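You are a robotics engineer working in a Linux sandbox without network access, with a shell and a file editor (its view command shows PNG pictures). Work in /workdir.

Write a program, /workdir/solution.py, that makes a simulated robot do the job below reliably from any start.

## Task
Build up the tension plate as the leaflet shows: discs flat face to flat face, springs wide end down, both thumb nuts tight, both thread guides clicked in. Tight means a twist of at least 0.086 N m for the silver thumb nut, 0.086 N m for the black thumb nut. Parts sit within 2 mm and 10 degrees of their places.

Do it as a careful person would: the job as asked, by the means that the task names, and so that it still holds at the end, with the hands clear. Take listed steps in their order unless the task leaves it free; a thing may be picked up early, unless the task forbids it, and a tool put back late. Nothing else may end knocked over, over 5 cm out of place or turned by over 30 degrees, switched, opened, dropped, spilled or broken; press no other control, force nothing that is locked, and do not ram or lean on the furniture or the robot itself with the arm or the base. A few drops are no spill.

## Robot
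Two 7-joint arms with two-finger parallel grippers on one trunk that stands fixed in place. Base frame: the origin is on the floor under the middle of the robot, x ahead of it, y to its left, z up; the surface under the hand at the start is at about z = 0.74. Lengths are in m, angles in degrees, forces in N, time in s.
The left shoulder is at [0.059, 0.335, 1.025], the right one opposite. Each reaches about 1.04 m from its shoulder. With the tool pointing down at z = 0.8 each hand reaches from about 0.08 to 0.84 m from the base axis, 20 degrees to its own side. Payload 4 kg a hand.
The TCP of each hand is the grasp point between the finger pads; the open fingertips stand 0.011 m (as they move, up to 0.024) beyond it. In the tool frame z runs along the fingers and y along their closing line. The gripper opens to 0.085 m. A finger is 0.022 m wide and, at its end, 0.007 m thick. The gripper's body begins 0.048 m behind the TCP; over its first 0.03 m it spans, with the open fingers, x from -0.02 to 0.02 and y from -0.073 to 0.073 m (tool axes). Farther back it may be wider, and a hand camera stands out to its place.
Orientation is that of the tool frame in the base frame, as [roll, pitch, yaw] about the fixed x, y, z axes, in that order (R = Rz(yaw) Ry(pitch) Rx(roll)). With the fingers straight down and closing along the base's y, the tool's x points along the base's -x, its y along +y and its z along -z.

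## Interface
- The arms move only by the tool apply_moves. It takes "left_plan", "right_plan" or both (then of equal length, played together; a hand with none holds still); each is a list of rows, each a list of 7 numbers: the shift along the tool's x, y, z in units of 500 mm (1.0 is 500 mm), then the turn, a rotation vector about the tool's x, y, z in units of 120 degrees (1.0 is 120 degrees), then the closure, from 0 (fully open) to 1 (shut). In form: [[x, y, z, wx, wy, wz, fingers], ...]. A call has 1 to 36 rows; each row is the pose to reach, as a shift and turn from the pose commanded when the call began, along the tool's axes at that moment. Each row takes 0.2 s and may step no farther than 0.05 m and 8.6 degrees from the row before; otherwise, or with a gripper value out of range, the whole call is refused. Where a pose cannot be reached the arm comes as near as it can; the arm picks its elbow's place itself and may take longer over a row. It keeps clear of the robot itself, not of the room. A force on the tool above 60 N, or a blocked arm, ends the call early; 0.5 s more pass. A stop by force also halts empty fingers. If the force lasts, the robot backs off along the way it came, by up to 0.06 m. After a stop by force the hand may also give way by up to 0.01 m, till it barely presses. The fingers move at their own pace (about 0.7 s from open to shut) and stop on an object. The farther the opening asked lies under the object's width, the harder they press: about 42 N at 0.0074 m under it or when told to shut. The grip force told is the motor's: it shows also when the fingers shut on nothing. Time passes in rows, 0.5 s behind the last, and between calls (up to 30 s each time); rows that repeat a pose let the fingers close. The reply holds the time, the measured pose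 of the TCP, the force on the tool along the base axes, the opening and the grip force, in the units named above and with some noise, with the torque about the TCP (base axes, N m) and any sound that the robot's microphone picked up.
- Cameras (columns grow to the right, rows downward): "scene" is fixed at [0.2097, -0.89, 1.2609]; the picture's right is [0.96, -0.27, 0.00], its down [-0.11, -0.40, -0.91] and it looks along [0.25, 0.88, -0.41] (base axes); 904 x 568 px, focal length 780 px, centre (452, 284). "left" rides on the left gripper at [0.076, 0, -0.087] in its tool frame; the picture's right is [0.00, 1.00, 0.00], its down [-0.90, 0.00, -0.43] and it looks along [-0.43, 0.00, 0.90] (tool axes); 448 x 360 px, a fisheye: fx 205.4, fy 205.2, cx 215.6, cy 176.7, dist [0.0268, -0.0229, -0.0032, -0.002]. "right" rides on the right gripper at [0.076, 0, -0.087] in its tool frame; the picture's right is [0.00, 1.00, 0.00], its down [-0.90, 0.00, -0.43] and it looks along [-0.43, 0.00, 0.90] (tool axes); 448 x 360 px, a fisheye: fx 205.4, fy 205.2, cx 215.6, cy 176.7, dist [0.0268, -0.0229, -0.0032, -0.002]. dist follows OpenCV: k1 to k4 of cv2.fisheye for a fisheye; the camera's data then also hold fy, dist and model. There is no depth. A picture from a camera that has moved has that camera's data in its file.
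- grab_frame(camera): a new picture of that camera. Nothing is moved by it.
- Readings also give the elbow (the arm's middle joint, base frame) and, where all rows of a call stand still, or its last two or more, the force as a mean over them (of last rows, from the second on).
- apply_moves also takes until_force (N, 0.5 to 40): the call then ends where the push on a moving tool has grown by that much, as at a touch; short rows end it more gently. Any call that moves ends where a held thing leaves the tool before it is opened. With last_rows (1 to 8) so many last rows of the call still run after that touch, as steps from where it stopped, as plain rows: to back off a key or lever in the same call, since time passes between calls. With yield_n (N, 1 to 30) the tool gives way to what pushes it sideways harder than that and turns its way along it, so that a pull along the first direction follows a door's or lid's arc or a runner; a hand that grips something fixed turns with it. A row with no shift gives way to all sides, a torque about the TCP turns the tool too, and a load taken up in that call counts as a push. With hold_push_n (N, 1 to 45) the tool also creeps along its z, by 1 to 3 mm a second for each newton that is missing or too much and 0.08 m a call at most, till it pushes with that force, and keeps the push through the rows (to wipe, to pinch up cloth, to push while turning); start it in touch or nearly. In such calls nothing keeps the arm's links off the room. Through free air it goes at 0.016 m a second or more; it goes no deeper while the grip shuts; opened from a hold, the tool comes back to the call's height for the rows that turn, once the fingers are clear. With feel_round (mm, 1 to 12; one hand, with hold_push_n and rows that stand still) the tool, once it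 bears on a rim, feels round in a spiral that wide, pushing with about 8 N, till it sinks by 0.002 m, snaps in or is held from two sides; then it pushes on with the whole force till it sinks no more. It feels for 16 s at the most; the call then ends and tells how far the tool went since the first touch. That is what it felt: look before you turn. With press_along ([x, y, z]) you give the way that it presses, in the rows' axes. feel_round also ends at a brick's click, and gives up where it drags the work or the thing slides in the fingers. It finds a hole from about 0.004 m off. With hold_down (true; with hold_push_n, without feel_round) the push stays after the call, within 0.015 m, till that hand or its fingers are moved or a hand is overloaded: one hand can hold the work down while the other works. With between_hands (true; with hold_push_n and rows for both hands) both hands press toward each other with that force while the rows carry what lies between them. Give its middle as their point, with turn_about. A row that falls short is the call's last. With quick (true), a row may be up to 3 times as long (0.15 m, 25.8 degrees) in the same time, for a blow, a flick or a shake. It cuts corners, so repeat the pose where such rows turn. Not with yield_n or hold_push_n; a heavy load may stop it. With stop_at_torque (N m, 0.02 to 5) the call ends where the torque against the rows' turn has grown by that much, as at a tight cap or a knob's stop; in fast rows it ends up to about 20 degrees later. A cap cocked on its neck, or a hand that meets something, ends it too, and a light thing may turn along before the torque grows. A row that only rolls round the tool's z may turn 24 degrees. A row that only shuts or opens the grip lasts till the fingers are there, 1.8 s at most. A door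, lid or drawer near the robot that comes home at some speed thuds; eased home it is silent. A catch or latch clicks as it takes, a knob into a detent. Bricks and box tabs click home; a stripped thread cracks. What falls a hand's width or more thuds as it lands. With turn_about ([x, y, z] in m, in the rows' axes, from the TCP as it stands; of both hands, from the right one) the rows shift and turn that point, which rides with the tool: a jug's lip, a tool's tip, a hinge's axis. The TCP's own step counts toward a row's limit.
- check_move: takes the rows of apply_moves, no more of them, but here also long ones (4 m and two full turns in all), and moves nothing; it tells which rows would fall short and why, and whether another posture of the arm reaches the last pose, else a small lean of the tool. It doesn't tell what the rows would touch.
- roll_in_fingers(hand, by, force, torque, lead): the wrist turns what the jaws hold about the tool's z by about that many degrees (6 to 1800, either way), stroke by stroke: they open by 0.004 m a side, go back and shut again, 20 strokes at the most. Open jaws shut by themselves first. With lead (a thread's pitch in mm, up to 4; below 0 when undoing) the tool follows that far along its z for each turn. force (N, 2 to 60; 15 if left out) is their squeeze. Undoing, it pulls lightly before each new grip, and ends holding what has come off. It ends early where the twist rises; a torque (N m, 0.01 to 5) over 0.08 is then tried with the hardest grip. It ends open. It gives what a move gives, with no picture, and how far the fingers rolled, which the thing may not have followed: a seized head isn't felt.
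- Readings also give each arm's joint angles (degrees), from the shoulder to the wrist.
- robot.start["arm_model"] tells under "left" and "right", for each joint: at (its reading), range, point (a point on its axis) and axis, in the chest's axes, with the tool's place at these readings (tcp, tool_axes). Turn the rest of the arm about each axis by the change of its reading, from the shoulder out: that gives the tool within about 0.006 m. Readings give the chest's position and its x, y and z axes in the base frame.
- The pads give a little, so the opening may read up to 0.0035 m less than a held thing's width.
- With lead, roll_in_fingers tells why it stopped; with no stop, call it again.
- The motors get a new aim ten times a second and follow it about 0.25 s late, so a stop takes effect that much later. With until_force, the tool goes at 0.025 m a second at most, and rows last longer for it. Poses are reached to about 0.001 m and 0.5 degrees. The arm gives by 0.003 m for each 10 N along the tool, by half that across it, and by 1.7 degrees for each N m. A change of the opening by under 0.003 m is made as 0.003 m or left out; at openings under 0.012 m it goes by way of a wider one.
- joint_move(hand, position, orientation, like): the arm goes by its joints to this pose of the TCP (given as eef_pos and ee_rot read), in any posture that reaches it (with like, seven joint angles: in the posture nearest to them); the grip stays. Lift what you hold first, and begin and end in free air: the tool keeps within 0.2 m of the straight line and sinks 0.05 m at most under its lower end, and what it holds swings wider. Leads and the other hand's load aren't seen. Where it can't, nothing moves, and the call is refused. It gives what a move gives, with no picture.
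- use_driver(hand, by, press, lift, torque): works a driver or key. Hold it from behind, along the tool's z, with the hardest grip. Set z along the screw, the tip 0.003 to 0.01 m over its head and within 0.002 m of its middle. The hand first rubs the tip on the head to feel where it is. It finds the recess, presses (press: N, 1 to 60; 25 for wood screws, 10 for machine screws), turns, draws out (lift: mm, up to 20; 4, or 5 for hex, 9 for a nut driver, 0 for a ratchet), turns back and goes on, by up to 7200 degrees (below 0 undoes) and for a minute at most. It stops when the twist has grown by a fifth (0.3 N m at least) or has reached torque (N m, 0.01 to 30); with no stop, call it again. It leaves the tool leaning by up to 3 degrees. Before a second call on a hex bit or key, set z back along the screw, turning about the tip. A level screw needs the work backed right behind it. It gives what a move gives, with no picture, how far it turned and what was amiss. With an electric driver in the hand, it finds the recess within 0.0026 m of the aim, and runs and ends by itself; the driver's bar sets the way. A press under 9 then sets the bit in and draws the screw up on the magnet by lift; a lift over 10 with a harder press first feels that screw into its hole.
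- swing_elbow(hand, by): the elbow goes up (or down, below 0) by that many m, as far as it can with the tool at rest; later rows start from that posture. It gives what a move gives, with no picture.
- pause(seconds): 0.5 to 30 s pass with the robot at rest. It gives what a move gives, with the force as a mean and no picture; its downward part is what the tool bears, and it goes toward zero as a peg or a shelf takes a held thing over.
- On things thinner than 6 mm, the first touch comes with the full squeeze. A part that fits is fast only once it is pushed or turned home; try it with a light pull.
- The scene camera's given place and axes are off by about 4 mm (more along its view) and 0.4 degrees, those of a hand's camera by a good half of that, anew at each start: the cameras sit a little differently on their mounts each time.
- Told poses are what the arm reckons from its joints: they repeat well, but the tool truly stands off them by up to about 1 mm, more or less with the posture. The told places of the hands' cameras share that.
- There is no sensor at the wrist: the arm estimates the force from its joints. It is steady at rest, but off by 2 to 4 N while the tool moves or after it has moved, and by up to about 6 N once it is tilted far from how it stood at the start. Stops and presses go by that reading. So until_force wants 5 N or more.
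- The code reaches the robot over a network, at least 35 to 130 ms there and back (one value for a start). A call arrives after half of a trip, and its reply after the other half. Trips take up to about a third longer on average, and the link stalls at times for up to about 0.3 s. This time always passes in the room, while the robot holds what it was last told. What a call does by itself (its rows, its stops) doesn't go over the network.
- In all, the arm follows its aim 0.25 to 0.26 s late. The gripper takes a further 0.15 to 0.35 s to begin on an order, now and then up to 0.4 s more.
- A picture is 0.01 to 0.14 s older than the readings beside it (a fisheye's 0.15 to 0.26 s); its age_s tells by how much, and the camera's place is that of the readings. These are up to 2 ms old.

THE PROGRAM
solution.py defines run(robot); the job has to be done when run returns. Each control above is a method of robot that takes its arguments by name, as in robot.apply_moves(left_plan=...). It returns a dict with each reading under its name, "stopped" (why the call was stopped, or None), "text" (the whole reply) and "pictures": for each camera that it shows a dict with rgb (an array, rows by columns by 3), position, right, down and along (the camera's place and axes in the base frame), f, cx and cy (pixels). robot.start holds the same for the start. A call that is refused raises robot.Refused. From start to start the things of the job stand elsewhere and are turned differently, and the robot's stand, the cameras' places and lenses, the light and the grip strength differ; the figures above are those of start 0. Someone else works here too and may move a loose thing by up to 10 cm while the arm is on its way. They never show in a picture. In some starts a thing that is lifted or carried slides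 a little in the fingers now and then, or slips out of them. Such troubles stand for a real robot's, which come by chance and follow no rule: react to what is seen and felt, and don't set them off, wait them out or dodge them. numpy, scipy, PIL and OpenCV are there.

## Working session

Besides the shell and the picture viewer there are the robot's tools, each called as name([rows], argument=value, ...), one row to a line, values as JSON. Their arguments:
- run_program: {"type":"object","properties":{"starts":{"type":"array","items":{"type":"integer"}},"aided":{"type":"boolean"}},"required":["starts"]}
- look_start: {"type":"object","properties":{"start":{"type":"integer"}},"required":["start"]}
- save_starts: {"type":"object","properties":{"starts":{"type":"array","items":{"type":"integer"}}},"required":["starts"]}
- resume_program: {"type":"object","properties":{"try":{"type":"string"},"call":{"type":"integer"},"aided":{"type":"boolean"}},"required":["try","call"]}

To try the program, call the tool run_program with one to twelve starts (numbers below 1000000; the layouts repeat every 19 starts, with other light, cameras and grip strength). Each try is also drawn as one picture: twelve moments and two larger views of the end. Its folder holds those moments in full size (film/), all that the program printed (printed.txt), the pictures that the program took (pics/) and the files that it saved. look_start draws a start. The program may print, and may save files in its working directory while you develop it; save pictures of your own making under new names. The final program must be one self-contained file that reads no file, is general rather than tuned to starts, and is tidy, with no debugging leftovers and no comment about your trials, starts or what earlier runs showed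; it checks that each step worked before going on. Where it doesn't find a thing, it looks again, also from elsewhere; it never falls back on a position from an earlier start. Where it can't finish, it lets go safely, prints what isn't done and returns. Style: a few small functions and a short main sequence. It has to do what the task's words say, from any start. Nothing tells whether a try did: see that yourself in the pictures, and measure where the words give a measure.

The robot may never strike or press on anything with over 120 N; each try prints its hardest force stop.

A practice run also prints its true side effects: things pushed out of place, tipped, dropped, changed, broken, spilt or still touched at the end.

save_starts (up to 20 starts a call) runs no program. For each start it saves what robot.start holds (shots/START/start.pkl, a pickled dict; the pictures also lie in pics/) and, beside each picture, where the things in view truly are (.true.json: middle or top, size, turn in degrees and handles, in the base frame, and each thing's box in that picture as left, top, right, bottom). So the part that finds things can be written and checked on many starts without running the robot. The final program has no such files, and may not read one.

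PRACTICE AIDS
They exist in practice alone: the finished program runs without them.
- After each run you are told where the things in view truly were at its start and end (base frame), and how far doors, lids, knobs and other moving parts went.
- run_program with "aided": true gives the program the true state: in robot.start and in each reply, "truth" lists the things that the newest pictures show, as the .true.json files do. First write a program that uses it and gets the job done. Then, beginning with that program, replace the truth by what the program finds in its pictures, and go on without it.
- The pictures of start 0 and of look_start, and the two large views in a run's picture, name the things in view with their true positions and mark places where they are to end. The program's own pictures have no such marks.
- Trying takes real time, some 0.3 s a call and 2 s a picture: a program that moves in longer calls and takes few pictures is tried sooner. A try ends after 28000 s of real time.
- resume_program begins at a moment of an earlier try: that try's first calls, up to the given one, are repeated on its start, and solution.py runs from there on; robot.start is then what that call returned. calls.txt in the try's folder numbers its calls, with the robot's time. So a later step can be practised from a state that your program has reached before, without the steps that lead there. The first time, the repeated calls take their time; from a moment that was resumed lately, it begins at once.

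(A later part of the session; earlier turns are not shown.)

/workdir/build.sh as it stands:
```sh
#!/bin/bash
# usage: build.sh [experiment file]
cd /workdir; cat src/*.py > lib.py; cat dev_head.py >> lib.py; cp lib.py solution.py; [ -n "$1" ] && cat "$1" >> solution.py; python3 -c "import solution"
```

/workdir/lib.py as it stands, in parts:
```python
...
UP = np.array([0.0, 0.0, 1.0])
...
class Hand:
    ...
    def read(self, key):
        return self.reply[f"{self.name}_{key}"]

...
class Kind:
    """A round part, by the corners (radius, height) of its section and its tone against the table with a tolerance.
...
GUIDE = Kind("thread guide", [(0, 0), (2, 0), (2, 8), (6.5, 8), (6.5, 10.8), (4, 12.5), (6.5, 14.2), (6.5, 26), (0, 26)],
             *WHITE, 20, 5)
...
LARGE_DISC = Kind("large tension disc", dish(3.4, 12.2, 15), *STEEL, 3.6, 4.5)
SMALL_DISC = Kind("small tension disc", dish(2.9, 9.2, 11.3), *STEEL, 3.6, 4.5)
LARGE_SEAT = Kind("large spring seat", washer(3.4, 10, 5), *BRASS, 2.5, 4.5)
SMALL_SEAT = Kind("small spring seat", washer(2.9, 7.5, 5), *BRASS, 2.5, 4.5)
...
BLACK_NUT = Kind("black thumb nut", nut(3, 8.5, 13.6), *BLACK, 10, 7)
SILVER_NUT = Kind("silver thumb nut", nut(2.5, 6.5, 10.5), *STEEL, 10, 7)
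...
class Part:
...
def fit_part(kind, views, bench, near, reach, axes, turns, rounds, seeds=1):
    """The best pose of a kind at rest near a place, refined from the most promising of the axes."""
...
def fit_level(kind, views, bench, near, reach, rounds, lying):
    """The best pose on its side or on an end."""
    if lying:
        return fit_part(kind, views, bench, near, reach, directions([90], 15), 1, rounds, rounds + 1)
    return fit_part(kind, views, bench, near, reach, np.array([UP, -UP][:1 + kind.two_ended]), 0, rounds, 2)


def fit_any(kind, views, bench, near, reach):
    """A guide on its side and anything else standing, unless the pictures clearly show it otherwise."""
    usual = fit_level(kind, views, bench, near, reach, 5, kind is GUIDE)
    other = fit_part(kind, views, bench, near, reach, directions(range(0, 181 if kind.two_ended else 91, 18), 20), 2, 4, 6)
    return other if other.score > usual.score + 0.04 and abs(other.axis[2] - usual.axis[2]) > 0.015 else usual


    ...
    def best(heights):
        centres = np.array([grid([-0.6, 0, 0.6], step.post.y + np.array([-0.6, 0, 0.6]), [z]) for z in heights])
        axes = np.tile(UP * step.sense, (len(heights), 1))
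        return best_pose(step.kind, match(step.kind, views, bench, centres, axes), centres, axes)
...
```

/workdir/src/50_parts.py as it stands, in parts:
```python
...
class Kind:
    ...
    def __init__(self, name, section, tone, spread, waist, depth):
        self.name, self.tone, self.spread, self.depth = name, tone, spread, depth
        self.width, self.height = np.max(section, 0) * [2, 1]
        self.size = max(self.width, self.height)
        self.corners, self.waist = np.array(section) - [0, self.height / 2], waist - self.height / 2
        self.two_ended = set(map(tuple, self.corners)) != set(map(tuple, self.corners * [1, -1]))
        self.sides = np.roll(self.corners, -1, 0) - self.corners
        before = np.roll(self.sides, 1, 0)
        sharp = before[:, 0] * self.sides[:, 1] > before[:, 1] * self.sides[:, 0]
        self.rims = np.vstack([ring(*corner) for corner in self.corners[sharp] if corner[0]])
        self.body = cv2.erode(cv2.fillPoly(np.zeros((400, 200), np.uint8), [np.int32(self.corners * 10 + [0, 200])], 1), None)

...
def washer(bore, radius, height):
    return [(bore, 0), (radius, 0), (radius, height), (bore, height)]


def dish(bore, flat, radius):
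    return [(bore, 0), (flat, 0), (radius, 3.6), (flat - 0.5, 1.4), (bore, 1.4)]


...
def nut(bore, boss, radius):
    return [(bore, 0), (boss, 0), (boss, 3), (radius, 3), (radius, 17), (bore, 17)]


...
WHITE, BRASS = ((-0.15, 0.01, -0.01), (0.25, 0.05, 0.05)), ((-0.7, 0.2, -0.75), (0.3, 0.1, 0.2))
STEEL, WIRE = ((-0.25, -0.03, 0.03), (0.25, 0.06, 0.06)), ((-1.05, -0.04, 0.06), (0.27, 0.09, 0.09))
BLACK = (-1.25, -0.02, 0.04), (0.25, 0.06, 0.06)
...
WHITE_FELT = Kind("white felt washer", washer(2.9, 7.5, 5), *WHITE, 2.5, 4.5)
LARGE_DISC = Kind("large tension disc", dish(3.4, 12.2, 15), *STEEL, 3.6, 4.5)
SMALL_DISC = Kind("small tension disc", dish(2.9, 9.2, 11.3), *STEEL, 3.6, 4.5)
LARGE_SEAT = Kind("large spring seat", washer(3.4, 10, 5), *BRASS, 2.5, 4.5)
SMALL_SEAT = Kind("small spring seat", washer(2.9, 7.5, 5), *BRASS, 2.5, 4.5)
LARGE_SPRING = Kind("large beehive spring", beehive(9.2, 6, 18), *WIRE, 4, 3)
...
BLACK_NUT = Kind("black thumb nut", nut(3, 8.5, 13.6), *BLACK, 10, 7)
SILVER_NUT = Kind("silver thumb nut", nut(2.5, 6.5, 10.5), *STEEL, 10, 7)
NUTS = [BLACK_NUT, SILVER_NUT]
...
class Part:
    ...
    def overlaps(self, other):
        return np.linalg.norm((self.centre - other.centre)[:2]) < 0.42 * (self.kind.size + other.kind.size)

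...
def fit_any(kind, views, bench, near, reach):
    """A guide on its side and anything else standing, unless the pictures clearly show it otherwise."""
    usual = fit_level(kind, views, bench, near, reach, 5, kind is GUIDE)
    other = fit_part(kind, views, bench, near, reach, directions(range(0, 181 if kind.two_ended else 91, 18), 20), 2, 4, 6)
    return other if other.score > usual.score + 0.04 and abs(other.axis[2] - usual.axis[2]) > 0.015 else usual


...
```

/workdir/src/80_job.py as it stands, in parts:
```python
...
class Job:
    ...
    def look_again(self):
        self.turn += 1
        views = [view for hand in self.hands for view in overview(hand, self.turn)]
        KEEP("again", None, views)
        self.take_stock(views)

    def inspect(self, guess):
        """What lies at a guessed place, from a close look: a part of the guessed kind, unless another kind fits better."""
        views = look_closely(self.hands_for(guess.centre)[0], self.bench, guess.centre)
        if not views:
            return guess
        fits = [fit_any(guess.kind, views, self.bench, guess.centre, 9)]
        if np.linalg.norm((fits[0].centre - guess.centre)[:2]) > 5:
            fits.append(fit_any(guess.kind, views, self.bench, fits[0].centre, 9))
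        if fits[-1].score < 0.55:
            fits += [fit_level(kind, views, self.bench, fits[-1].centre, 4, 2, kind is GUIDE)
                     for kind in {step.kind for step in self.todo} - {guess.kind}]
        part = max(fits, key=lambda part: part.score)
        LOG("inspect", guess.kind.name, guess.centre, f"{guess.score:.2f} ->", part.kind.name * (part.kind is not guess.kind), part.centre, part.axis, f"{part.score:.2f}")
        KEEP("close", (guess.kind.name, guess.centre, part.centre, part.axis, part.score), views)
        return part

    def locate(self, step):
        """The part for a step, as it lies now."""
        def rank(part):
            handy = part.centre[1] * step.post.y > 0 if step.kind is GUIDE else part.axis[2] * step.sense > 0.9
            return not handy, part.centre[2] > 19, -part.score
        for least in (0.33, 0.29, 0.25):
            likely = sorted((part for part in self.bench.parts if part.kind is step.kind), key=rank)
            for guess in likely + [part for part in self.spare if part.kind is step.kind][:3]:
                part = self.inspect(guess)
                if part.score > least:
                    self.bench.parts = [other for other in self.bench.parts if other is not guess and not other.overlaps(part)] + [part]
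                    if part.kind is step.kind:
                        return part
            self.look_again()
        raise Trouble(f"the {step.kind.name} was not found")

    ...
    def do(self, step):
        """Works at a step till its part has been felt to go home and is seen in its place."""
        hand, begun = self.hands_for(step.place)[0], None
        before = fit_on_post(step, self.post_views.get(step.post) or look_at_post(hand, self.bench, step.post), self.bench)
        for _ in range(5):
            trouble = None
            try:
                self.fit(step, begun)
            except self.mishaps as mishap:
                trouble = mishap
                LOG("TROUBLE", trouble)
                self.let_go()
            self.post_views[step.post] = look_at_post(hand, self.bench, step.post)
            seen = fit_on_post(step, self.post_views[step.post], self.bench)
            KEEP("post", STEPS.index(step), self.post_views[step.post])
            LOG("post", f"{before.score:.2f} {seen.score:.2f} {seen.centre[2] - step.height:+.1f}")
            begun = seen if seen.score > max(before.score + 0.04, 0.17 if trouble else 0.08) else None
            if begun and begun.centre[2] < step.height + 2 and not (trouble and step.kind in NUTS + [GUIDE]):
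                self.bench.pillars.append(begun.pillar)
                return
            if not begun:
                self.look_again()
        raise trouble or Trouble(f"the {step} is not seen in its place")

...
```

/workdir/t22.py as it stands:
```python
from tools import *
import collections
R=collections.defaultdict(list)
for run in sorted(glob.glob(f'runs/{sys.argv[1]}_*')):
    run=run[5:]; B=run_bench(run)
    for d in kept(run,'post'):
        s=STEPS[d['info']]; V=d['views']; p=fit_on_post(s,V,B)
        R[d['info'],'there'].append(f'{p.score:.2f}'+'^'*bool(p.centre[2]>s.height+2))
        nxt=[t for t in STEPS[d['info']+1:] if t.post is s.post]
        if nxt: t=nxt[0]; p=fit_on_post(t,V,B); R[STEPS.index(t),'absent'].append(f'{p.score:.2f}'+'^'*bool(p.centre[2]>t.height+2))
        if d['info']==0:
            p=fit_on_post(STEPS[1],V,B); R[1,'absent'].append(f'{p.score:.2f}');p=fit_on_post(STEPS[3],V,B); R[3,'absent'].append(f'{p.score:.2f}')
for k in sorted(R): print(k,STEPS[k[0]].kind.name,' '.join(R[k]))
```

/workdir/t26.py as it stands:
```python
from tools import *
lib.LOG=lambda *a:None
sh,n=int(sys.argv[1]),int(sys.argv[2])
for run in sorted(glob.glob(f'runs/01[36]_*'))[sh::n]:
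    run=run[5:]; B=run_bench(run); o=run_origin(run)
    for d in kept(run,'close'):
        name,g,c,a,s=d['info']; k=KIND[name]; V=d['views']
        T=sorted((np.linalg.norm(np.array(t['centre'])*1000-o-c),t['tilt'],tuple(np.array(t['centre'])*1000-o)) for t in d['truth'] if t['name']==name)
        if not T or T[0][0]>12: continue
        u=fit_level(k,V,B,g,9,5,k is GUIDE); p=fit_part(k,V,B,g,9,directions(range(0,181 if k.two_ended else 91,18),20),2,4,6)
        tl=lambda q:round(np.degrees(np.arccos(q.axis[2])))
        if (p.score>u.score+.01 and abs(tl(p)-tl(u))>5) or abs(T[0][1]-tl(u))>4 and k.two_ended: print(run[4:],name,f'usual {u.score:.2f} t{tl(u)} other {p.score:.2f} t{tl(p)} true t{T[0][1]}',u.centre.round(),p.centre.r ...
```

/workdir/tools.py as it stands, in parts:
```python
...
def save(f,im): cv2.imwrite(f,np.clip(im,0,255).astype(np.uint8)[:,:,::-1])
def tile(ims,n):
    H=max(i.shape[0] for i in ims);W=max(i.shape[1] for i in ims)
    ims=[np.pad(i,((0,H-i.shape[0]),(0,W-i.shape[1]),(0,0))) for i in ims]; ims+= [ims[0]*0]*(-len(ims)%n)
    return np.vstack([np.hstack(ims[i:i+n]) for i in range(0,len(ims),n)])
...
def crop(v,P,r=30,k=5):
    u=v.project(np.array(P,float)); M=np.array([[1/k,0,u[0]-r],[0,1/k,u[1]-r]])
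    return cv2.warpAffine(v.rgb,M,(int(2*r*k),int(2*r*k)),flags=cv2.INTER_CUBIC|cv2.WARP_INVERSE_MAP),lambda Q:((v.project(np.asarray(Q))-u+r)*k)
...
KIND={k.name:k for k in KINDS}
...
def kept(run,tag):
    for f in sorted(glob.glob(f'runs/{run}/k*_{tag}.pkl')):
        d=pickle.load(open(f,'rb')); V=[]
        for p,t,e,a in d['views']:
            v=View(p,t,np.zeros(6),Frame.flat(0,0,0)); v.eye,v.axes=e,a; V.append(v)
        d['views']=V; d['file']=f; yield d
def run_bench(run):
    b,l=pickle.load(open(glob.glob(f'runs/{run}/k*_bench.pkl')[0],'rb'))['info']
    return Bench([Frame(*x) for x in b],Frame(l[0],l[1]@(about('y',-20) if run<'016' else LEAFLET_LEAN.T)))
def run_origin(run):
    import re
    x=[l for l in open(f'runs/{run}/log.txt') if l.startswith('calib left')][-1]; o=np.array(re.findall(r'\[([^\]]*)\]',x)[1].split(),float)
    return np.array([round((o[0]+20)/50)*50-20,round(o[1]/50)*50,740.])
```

```bash
cd /workdir; cat > t27.py <<'E'
from tools import *
def data(k):
    C=[]
    for run in sorted(glob.glob('runs/01[36]_*')):
        run=run[5:]; B=run_bench(run); o=run_origin(run)
        for d in kept(run,'close'):
            n,g,c,a,s=d['info']
            T=sorted((np.linalg.norm(np.array(t['centre'])*1000-o-c),t['tilt']) for t in d['truth'] if t['name']==n)
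            if n==k.name and T and T[0][0]<3 and T[0][1] in(0,180): C.append((d['views'],B,c,1-T[0][1]/90))
    return C[::max(1,len(C)//14)]
def ev(kk,C):
    return np.array([fit_part(kk,V,B,c,1.6,UP[None]*s,0,3).score for V,B,c,s in C])
def opt(k,mk,x,steps):
    C=data(k); print(k.name,[int(c[3]) for c in C],ev(k,C)); x=np.array(x,float); K=lambda x:Kind('x',mk(*x),k.tone,k.spread,1,1); best=ev(K(x),C)
    for it in range(5):
        for i,st in enumerate(steps):
            for sg in (1,-1):
                y=x.copy(); y[i]+=sg*st; e=ev(K(y),C)
                if e.mean()>best.mean()+.001: best,x=e,y; break
    print(x,best,flush=True)
D=lambda b,f,r,h,f2,t:[(b,0),(f,0),(r,h),(f2,t),(b,t)]
if sys.argv[1]=='0':
    opt(SMALL_DISC,D,[2.9,9.2,11.3,3.6,8.7,1.4],[.3,.4,.2,.3,.5,.3]); opt(SMALL_SEAT,washer,[2.9,7.5,5],[.3,.2,.3]);opt(SILVER_NUT,nut,[2.5,6.5,10.5],[.3,.4,.2])
else:
    opt(LARGE_DISC,D,[3.4,12.2,15,3.6,11.7,1.4],[.3,.4,.2,.3,.5,.3]); opt(LARGE_SEAT,washer,[3.4,10,5],[.3,.2,.3]);opt(BLACK_NUT,nut,[3,8.5,13.6],[.3,.4,.2])
E
(python3 t27.py 0 > o1 &  python3 t27.py 1 > o2; wait); cat o1 o2; cat > t24.py <<'E'
from tools import *
ims=[]
for run in ('016_start15','013_start18','016_start10'):
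  for d in kept(run,'close'):
    if d['info'][0]==SMALL_DISC.name and len(ims)<24:
        p=fit_level(SMALL_DISC,d['views'],run_bench(run),d['info'][2],3,4,False)
        for v in d['views']:
                im=np.clip(crop(v,p.centre,26,4)[0]*1.2,0,255).astype(np.uint8).copy(); P=crop(v,p.centre,26,4)[1]
                for u in P(p.rims)[::2]: cv2.circle(im,(int(u[0]),int(u[1])),0,(255,0,255),-1)
                ims.append(im)
save('v/a.png',tile(ims,8))
E
python3 t24.py
```

```text
small tension disc [-1, -1, -1, 1, -1, 1, 1, 1, -1, -1, -1, -1, 1, 1, 1, 1] [0.42 0.39 0.39 0.31 0.74 0.44 0.49 0.49 0.73 0.66 0.67 0.67 0.59 0.61 0.6  0.61]
[ 2.9  9.2 11.5  4.5  8.7  2. ] [0.48 0.43 0.44 0.38 0.73 0.54 0.6  0.6  0.7  0.66 0.66 0.67 0.71 0.67 0.64 0.69]
small spring seat [1, 1, 1, 1, 1, 1, 1, 1, 1] [0.52 0.63 0.49 0.62 0.65 0.58 0.65 0.6  0.6 ]
[3.2 7.5 5.3] [0.53 0.67 0.52 0.64 0.66 0.62 0.67 0.64 0.59]
silver thumb nut [1, 1, 1, 1, 1, 1, 1] [0.48 0.48 0.53 0.54 0.61 0.54 0.9 ]
[ 2.8  6.5 10.5] [0.51 0.46 0.54 0.55 0.61 0.54 0.93]
large tension disc [-1, 1, -1, 1, -1, 1, -1, 1, -1, 1, -1, 1, -1, 1, -1, 1, -1, 1] [0.71 0.77 0.88 0.94 0.84 0.76 0.68 0.81 0.76 0.88 0.84 0.98 0.69 0.82 0.72 0.91 0.88 0.95]
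[ 3.4 12.2 15.2  3.9 12.2  1.7] [0.71 0.84 0.89 1.   0.83 0.84 0.68 0.88 0.74 0.93 0.83 1.05 0.68 0.86 0.7  0.93 0.88 1.05]
large spring seat [1, 1, 1, 1, 1, 1, 1, 1, 1] [0.88 0.76 0.64 0.74 0.81 0.93 0.74 0.69 0.88]
[ 3.4 10.   5.3] [0.88 0.77 0.64 0.76 0.79 0.94 0.74 0.69 0.9 ]
black thumb nut [1, 1, 1, 1, 1, 1, 1] [0.47 0.66 0.71 0.74 0.57 0.64 0.81]
[ 3.   8.5 13.6] [0.47 0.66 0.71 0.74 0.57 0.64 0.81]
```

View /workdir/v/a.png

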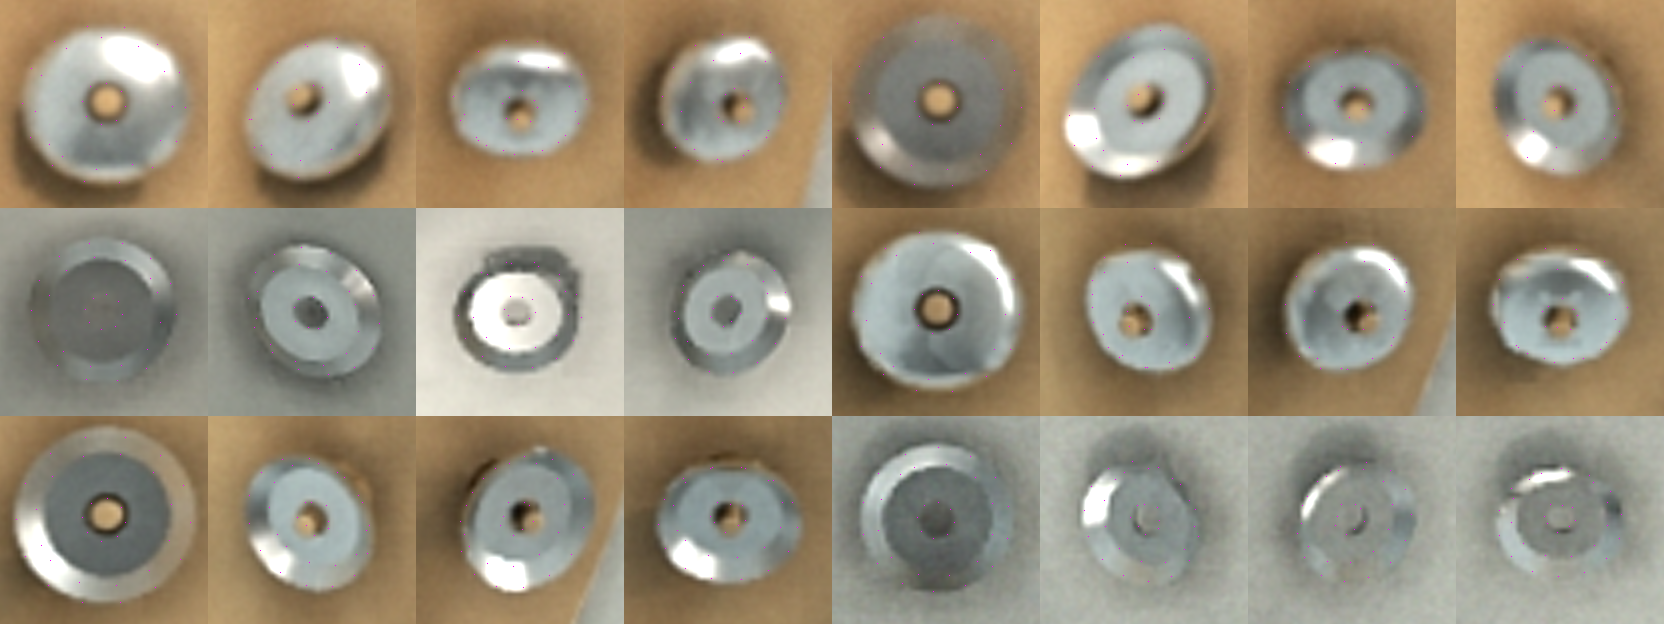

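```bash
cd /workdir; python3 - <<'E'
p='src/50_parts.py'; s=open(p).read()
s=s.replace('''        before = np.roll(self.sides, 1, 0)
        sharp = before[:, 0] * self.sides[:, 1] > before[:, 1] * self.sides[:, 0]
''','').replace('self.corners[sharp] if','self.corners if')
open(p,'w').write(s)
s=open('t27.py').read()
s=s[:s.index("if sys.argv[1]")]+'''
if sys.argv[1]=='0':
    opt(SMALL_DISC,D,[2.9,9.2,11.4,4.2,8,1.7],[.3,.4,.2,.3,.4,.3]); opt(SILVER_NUT,nut,[2.8,6.5,10.5],[.3,.4,.2])
else:
    opt(LARGE_DISC,D,[3.4,12.2,15.1,3.9,11,1.7],[.3,.4,.2,.3,.4,.3]);opt(BLACK_NUT,nut,[3,8.5,13.6],[.3,.4,.2])
'''
open('t27.py','w').write(s)
E
./build.sh; (python3 t27.py 0 > o1 &  python3 t27.py 1 > o2; wait); cat o1 o2
```

```text
small tension disc [-1, -1, -1, 1, -1, 1, 1, 1, -1, -1, -1, -1, 1, 1, 1, 1] [0.42 0.39 0.39 0.36 0.74 0.47 0.51 0.54 0.73 0.66 0.67 0.67 0.69 0.63 0.59 0.63]
[ 2.9  9.2 11.6  4.2  8.4  2. ] [0.48 0.43 0.44 0.45 0.74 0.58 0.62 0.66 0.7  0.66 0.65 0.68 0.82 0.7  0.63 0.7 ]
silver thumb nut [1, 1, 1, 1, 1, 1, 1] [0.48 0.48 0.53 0.54 0.61 0.54 0.9 ]
[ 2.8  6.5 10.5] [0.51 0.46 0.54 0.55 0.61 0.54 0.93]
large tension disc [-1, 1, -1, 1, -1, 1, -1, 1, -1, 1, -1, 1, -1, 1, -1, 1, -1, 1] [0.71 0.7  0.88 0.79 0.84 0.65 0.68 0.72 0.76 0.78 0.84 0.88 0.69 0.74 0.72 0.76 0.88 0.81]
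[ 3.4 11.8 15.1  3.9 11.8  2. ] [0.74 0.76 0.86 0.85 0.82 0.7  0.73 0.78 0.75 0.8  0.84 0.92 0.7  0.76 0.71 0.78 0.9  0.87]
black thumb nut [1, 1, 1, 1, 1, 1, 1] [0.47 0.66 0.71 0.74 0.57 0.64 0.81]
[ 3.   8.5 13.6] [0.47 0.66 0.71 0.74 0.57 0.64 0.81]
```

```bash
cd /workdir; python3 - <<'E'
p='src/50_parts.py'; s=open(p).read()
s=s.replace("(radius, 3.6), (flat - 0.5, 1.4), (bore, 1.4)]","(radius, 4.1), (flat - 0.7, 2), (bore, 2)]")
s=s.replace("dish(3.4, 12.2, 15), *STEEL, 3.6","dish(3.4, 12.2, 15.1), *STEEL, 3.8").replace("dish(2.9, 9.2, 11.3), *STEEL, 3.6","dish(2.9, 9.2, 11.5), *STEEL, 3.8")
s=s.replace('SMALL_SEAT = Kind("small spring seat", washer(2.9, 7.5, 5)','SMALL_SEAT = Kind("small spring seat", washer(3.2, 7.5, 5.2)').replace("nut(2.5, 6.5, 10.5)","nut(2.8, 6.5, 10.5)")
s=s.replace('((-1.05, -0.04, 0.06), (0.27, 0.09, 0.09))','((-0.95, -0.04, 0.05), (0.27, 0.1, 0.1))')
s=s.replace('''    return other if other.score > usual.score + 0.04 and abs(other.axis[2] - usual.axis[2]) > 0.015 else usual
''','''    slant = np.degrees(abs(np.arccos(other.axis[2]) - np.arccos(usual.axis[2])))
    other.score -= 1 if slant < 8 else 0.1 if slant < 30 else 0.04
    return max(usual, other, key=lambda part: part.score)
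''').replace("np.arccos(other.axis[2]) - np.arccos(usual.axis[2])","np.diff(np.arccos(np.clip([other.axis[2], usual.axis[2]], -1, 1)))[0]")
open(p,'w').write(s)
p='src/80_job.py'; s=open(p).read()
s=s.replace("max(before.score + 0.04, 0.17 if trouble else 0.08)","max(before.score, 0) + (0.09 if trouble else 0.04)")
s=s.replace('''        for least in (0.33, 0.29, 0.25):
            likely = sorted((part for part in self.bench.parts if part.kind is step.kind), key=rank)
            for guess in likely + [part for part in self.spare if part.kind is step.kind][:3]:
                part = self.inspect(guess)
                if part.score > least:
                    self.bench.parts = [other for other in self.bench.parts if other is not guess and not other.overlaps(part)] + [part]
                    if part.kind is step.kind:
                        return part
            self.look_again()
''','''        for least in (0.28, 0.25, 0.22):
            guesses, best = sorted((part for part in self.bench.parts if part.kind is step.kind), key=rank), None
            for guess in guesses + [part for part in self.spare if part.kind is step.kind][:3]:
                part = self.inspect(guess)
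                self.bench.parts = [other for other in self.bench.parts if other is not guess]
                if part.score > least:
                    self.bench.parts = [other for other in self.bench.parts if not other.overlaps(part)] + [part]
                    if part.kind is step.kind and part.score > (best.score if best else 0):
                        best = part
                if best and best.score > 0.35:
                    break
            if best:
                return best
            self.look_again()
''')
open(p,'w').write(s)
E
./build.sh; (python3 t26.py 0 2 > o1 &  python3 t26.py 1 2 > o2; wait); cat o1 o2 | grep -v guide;  python3 t22.py 016 | grep -v -E 'red|blue|seat|nut'; python3 t24.py >/dev/null
```

```text
start0 small tension disc usual 0.37 t180 other 0.43 t162 true t0 [-168.  -17.    2.] [-169.  -18.    5.] [-169.  -19.    2.]
start0 silver thumb nut usual 0.50 t0 other 0.55 t6 true t0 [ 32. 366.   8.] [ 32. 365.   9.] [ 32. 366.   8.]
start10 black thumb nut usual 0.30 t0 other 0.52 t20 true t17 [  15. -169.    8.] [  13. -169.   11.] [  13. -169.   11.]
start5 black thumb nut usual 0.27 t0 other 0.40 t47 true t47 [ -19. -238.    8.] [ -21. -237.   14.] [ -20. -238.   12.]
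start18 black thumb nut usual 0.19 t0 other 0.38 t50 true t52 [53. 38. 14.] [53. 40. 14.] [53. 40. 12.]
start18 black thumb nut usual 0.15 t0 other 0.38 t53 true t52 [52. 37. 14.] [53. 40. 14.] [53. 40. 12.]
start9 small tension disc usual 0.68 t0 other 0.70 t6 true t0 [-43. 244.  22.] [-43. 244.  22.] [-40. 245.  22.]
(1, 'absent') thread guide 0.10 0.07 0.09 0.05 0.06 0.11 0.08 0.11
(1, 'there') thread guide 0.38 0.38 0.41 0.40 0.32 0.33 0.45
(2, 'there') thread guide 0.39 0.33 0.35 0.34 0.24 0.37
(3, 'absent') white felt washer 0.02 -0.02 -0.01 0.02 0.06 -0.04 -0.03 0.12
(3, 'there') white felt washer 0.41 0.41 0.29 0.41 0.31 0.22
(5, 'absent') large tension disc -5.99 -5.57 -6.07 -5.68 -5.67 -5.46
(5, 'there') large tension disc 0.41 0.40 0.43 0.36 0.36 0.44
(6, 'absent') small tension disc 0.10 0.12 0.09 0.14 0.12 0.05
(6, 'there') small tension disc 0.25 0.28 0.29 0.34 0.23 0.31
(7, 'absent') small tension disc 0.04 0.02 0.05 0.08 0.01 0.07
(7, 'there') small tension disc 0.24 0.22 0.16 0.21 0.19 0.20
(8, 'absent') large tension disc 0.18 0.15 0.12 0.09 0.11 0.13
(8, 'there') large tension disc 0.39 0.33 0.36 0.26 0.33 0.26
(11, 'absent') small beehive spring -0.31 -0.33 -0.44 -0.28 -0.30 -0.38
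(11, 'there') small beehive spring 0.17 0.22 0.27 0.16 0.24
(12, 'absent') large beehive spring -0.22 -0.25 -0.30 -0.24 -0.31 -0.34
(12, 'there') large beehive spring 0.19 0.18 0.14 0.13 0.24
```

```bash
cd /workdir; cat > t24.py <<'E'
from tools import *
ims=[]
for run in sorted(glob.glob('runs/01[36]_*')):
  run=run[5:]; B=run_bench(run); o=run_origin(run)
  for d in kept(run,'close'):
    n,g,c,a,s=d['info']; k=KIND[n]; V=d['views']
    if not k.two_ended or k is GUIDE or c[2]>19: continue
    T=sorted((np.linalg.norm(np.array(t['centre'])*1000-o-c),t['tilt']) for t in d['truth'] if t['name']==n)
    if not T or T[0][0]>8 or T[0][1] not in (0,180): continue
    P=[fit_part(k,V,B,g,9,UP[None]*s,0,5) for s in (1,-1)]
    print(n.split()[0][0]+n.split()[-1][:3],T[0][1],f'{P[0].score:.2f}/{P[1].score:.2f}',end=' | ')
    if run=='013_start0' and c[0]<-160:
        print([ (v.eye-c).round() for v in V],g,P[0].centre,P[1].centre)
        for p in P:
          for v in V:
                im=np.clip(crop(v,p.centre,26,5)[0]*1.2,0,255).astype(np.uint8).copy(); Q=crop(v,p.centre,26,5)[1]
                for u in Q(p.rims)[::2]: cv2.circle(im,(int(u[0]),int(u[1])),1,(255,0,255),-1)
                ims.append(im)
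save('v/a.png',tile(ims,4))
E
python3 t24.py
```

```text
sdis 0 0.34/0.37 | [array([ 10.,   7., 127.]), array([ 22.,  85., 127.]), array([-70.,  -7., 126.]), array([-46.,  60., 126.])] [-160.1    -9.69    6.  ] [-168.09  -13.81    2.05] [-168.39  -16.99    2.05]
sdis 0 0.53/0.24 | sdis 0 0.51/0.25 | sdis 0 0.44/0.20 | sdis 0 0.52/0.18 | sspr 0 0.63/0.32 | lspr 0 0.65/0.37 | bnut 0 0.47/0.08 | snut 0 0.50/0.27 | sdis 0 0.57/0.23 | sdis 0 0.64/0.29 | sdis 0 0.62/0.23 | sdis 0 0.66/0.34 | sdis 0 0.64/0.33 | sdis 0 0.60/0.24 | sspr 0 0.57/0.31 | lspr 0 0.64/0.34 | sspr 0 0.44/0.19 | lspr 0 0.50/0.28 | bnut 0 0.66/0.27 | snut 0 0.45/0.26 | sspr 0 0.70/0.34 | lspr 0 0.64/0.27 | bnut 0 0.71/0.31 | snut 0 0.53/0.29 | sspr 0 0.61/0.32 | lspr 0 0.71/0.25 | lspr 0 0.63/0.27 | bnut 0 0.74/0.31 | snut 0 0.55/0.32 | sdis 0 0.81/0.38 | sspr 0 0.70/0.36 | lspr 0 0.54/0.21 | bnut 0 0.57/0.20 | snut 0 0.61/0.33 | sspr 0 0.65/0.44 | sspr 0 0.66/0.34 | lspr 0 0.58/0.23 | bnut 0 0.64/0.27 | snut 0 0.54/0.33 | sspr 0 0.64/0.31 | lspr 0 0.69/0.31 | bnut 0 0.82/0.35 | snut 0 0.93/0.47 | 
```

View /workdir/v/a.png

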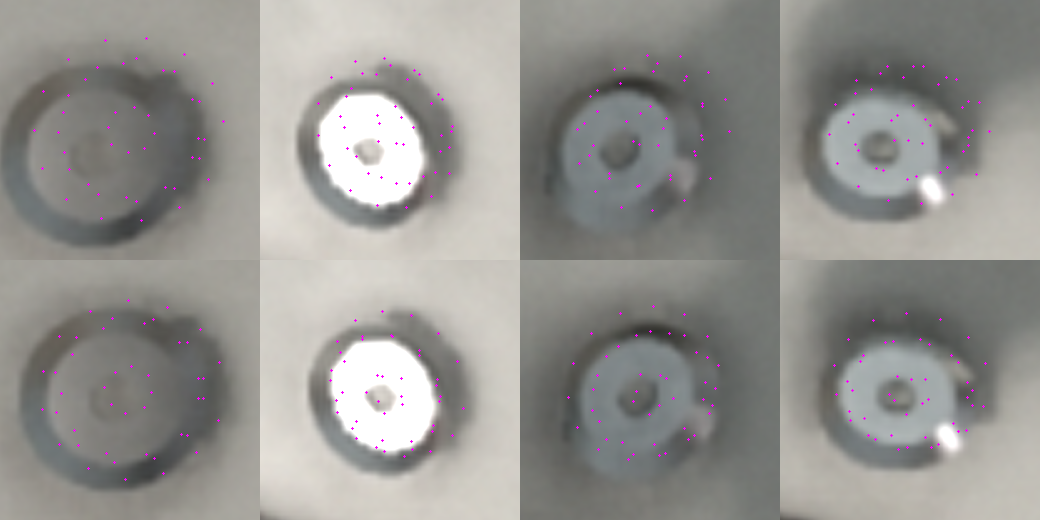

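```bash
cd /workdir; python3 - <<'E'
p='src/80_job.py'; s=open(p).read()
a=s.index('        fits = [fit_any('); b=s.index('        part = max(fits')
s=s[:a]+'''        fits = [fit_any(guess.kind, views, self.bench, guess.centre, 9)]
        if fits[0].score < 0.55:
            for other in (fits[0], fit_level(guess.kind, views, self.bench, guess.centre, 20, 1, guess.kind is GUIDE)):
                if np.linalg.norm((other.centre - guess.centre)[:2]) > 5:
                    fits.append(fit_any(guess.kind, views, self.bench, other.centre, 8))
            centre = max(fits, key=lambda part: part.score).centre
            fits += [fit_level(kind, views, self.bench, centre, 4, 2, kind is GUIDE) for kind in {step.kind for step in self.todo} - {guess.kind}]
'''+s[b:]
open(p,'w').write(s)
E
./build.sh; cat > st.sh <<'E'
#!/bin/bash
# usage: st.sh NNN : one-line-per-event summary of a run
for d in $(ls -d runs/$1_* | sort -V); do
echo "${d#runs/}: $(grep -c '^post' $d/log.txt) posts, $(grep -c '^restage' $d/log.txt) restage, $(grep -c '^felt' $d/log.txt) felt, $(grep -c '^inspect' $d/log.txt) insp, $(ls $d | grep -c again) again, $(grep -c 'out of reach,' $d/log.txt) short, $(grep -c thud $d/log.txt) thud, t=$(grep -o '^#[0-9]* t=[0-9]*' $d/log.txt | tail -1) $(grep END $d/log.txt | cut -c1-13)"
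grep -E '^TROUBLE|Error' $d/log.txt | cut -c1-130 | sed 's/^/      /'
done
E
chmod +x st.sh
```

```text
(no output)
```

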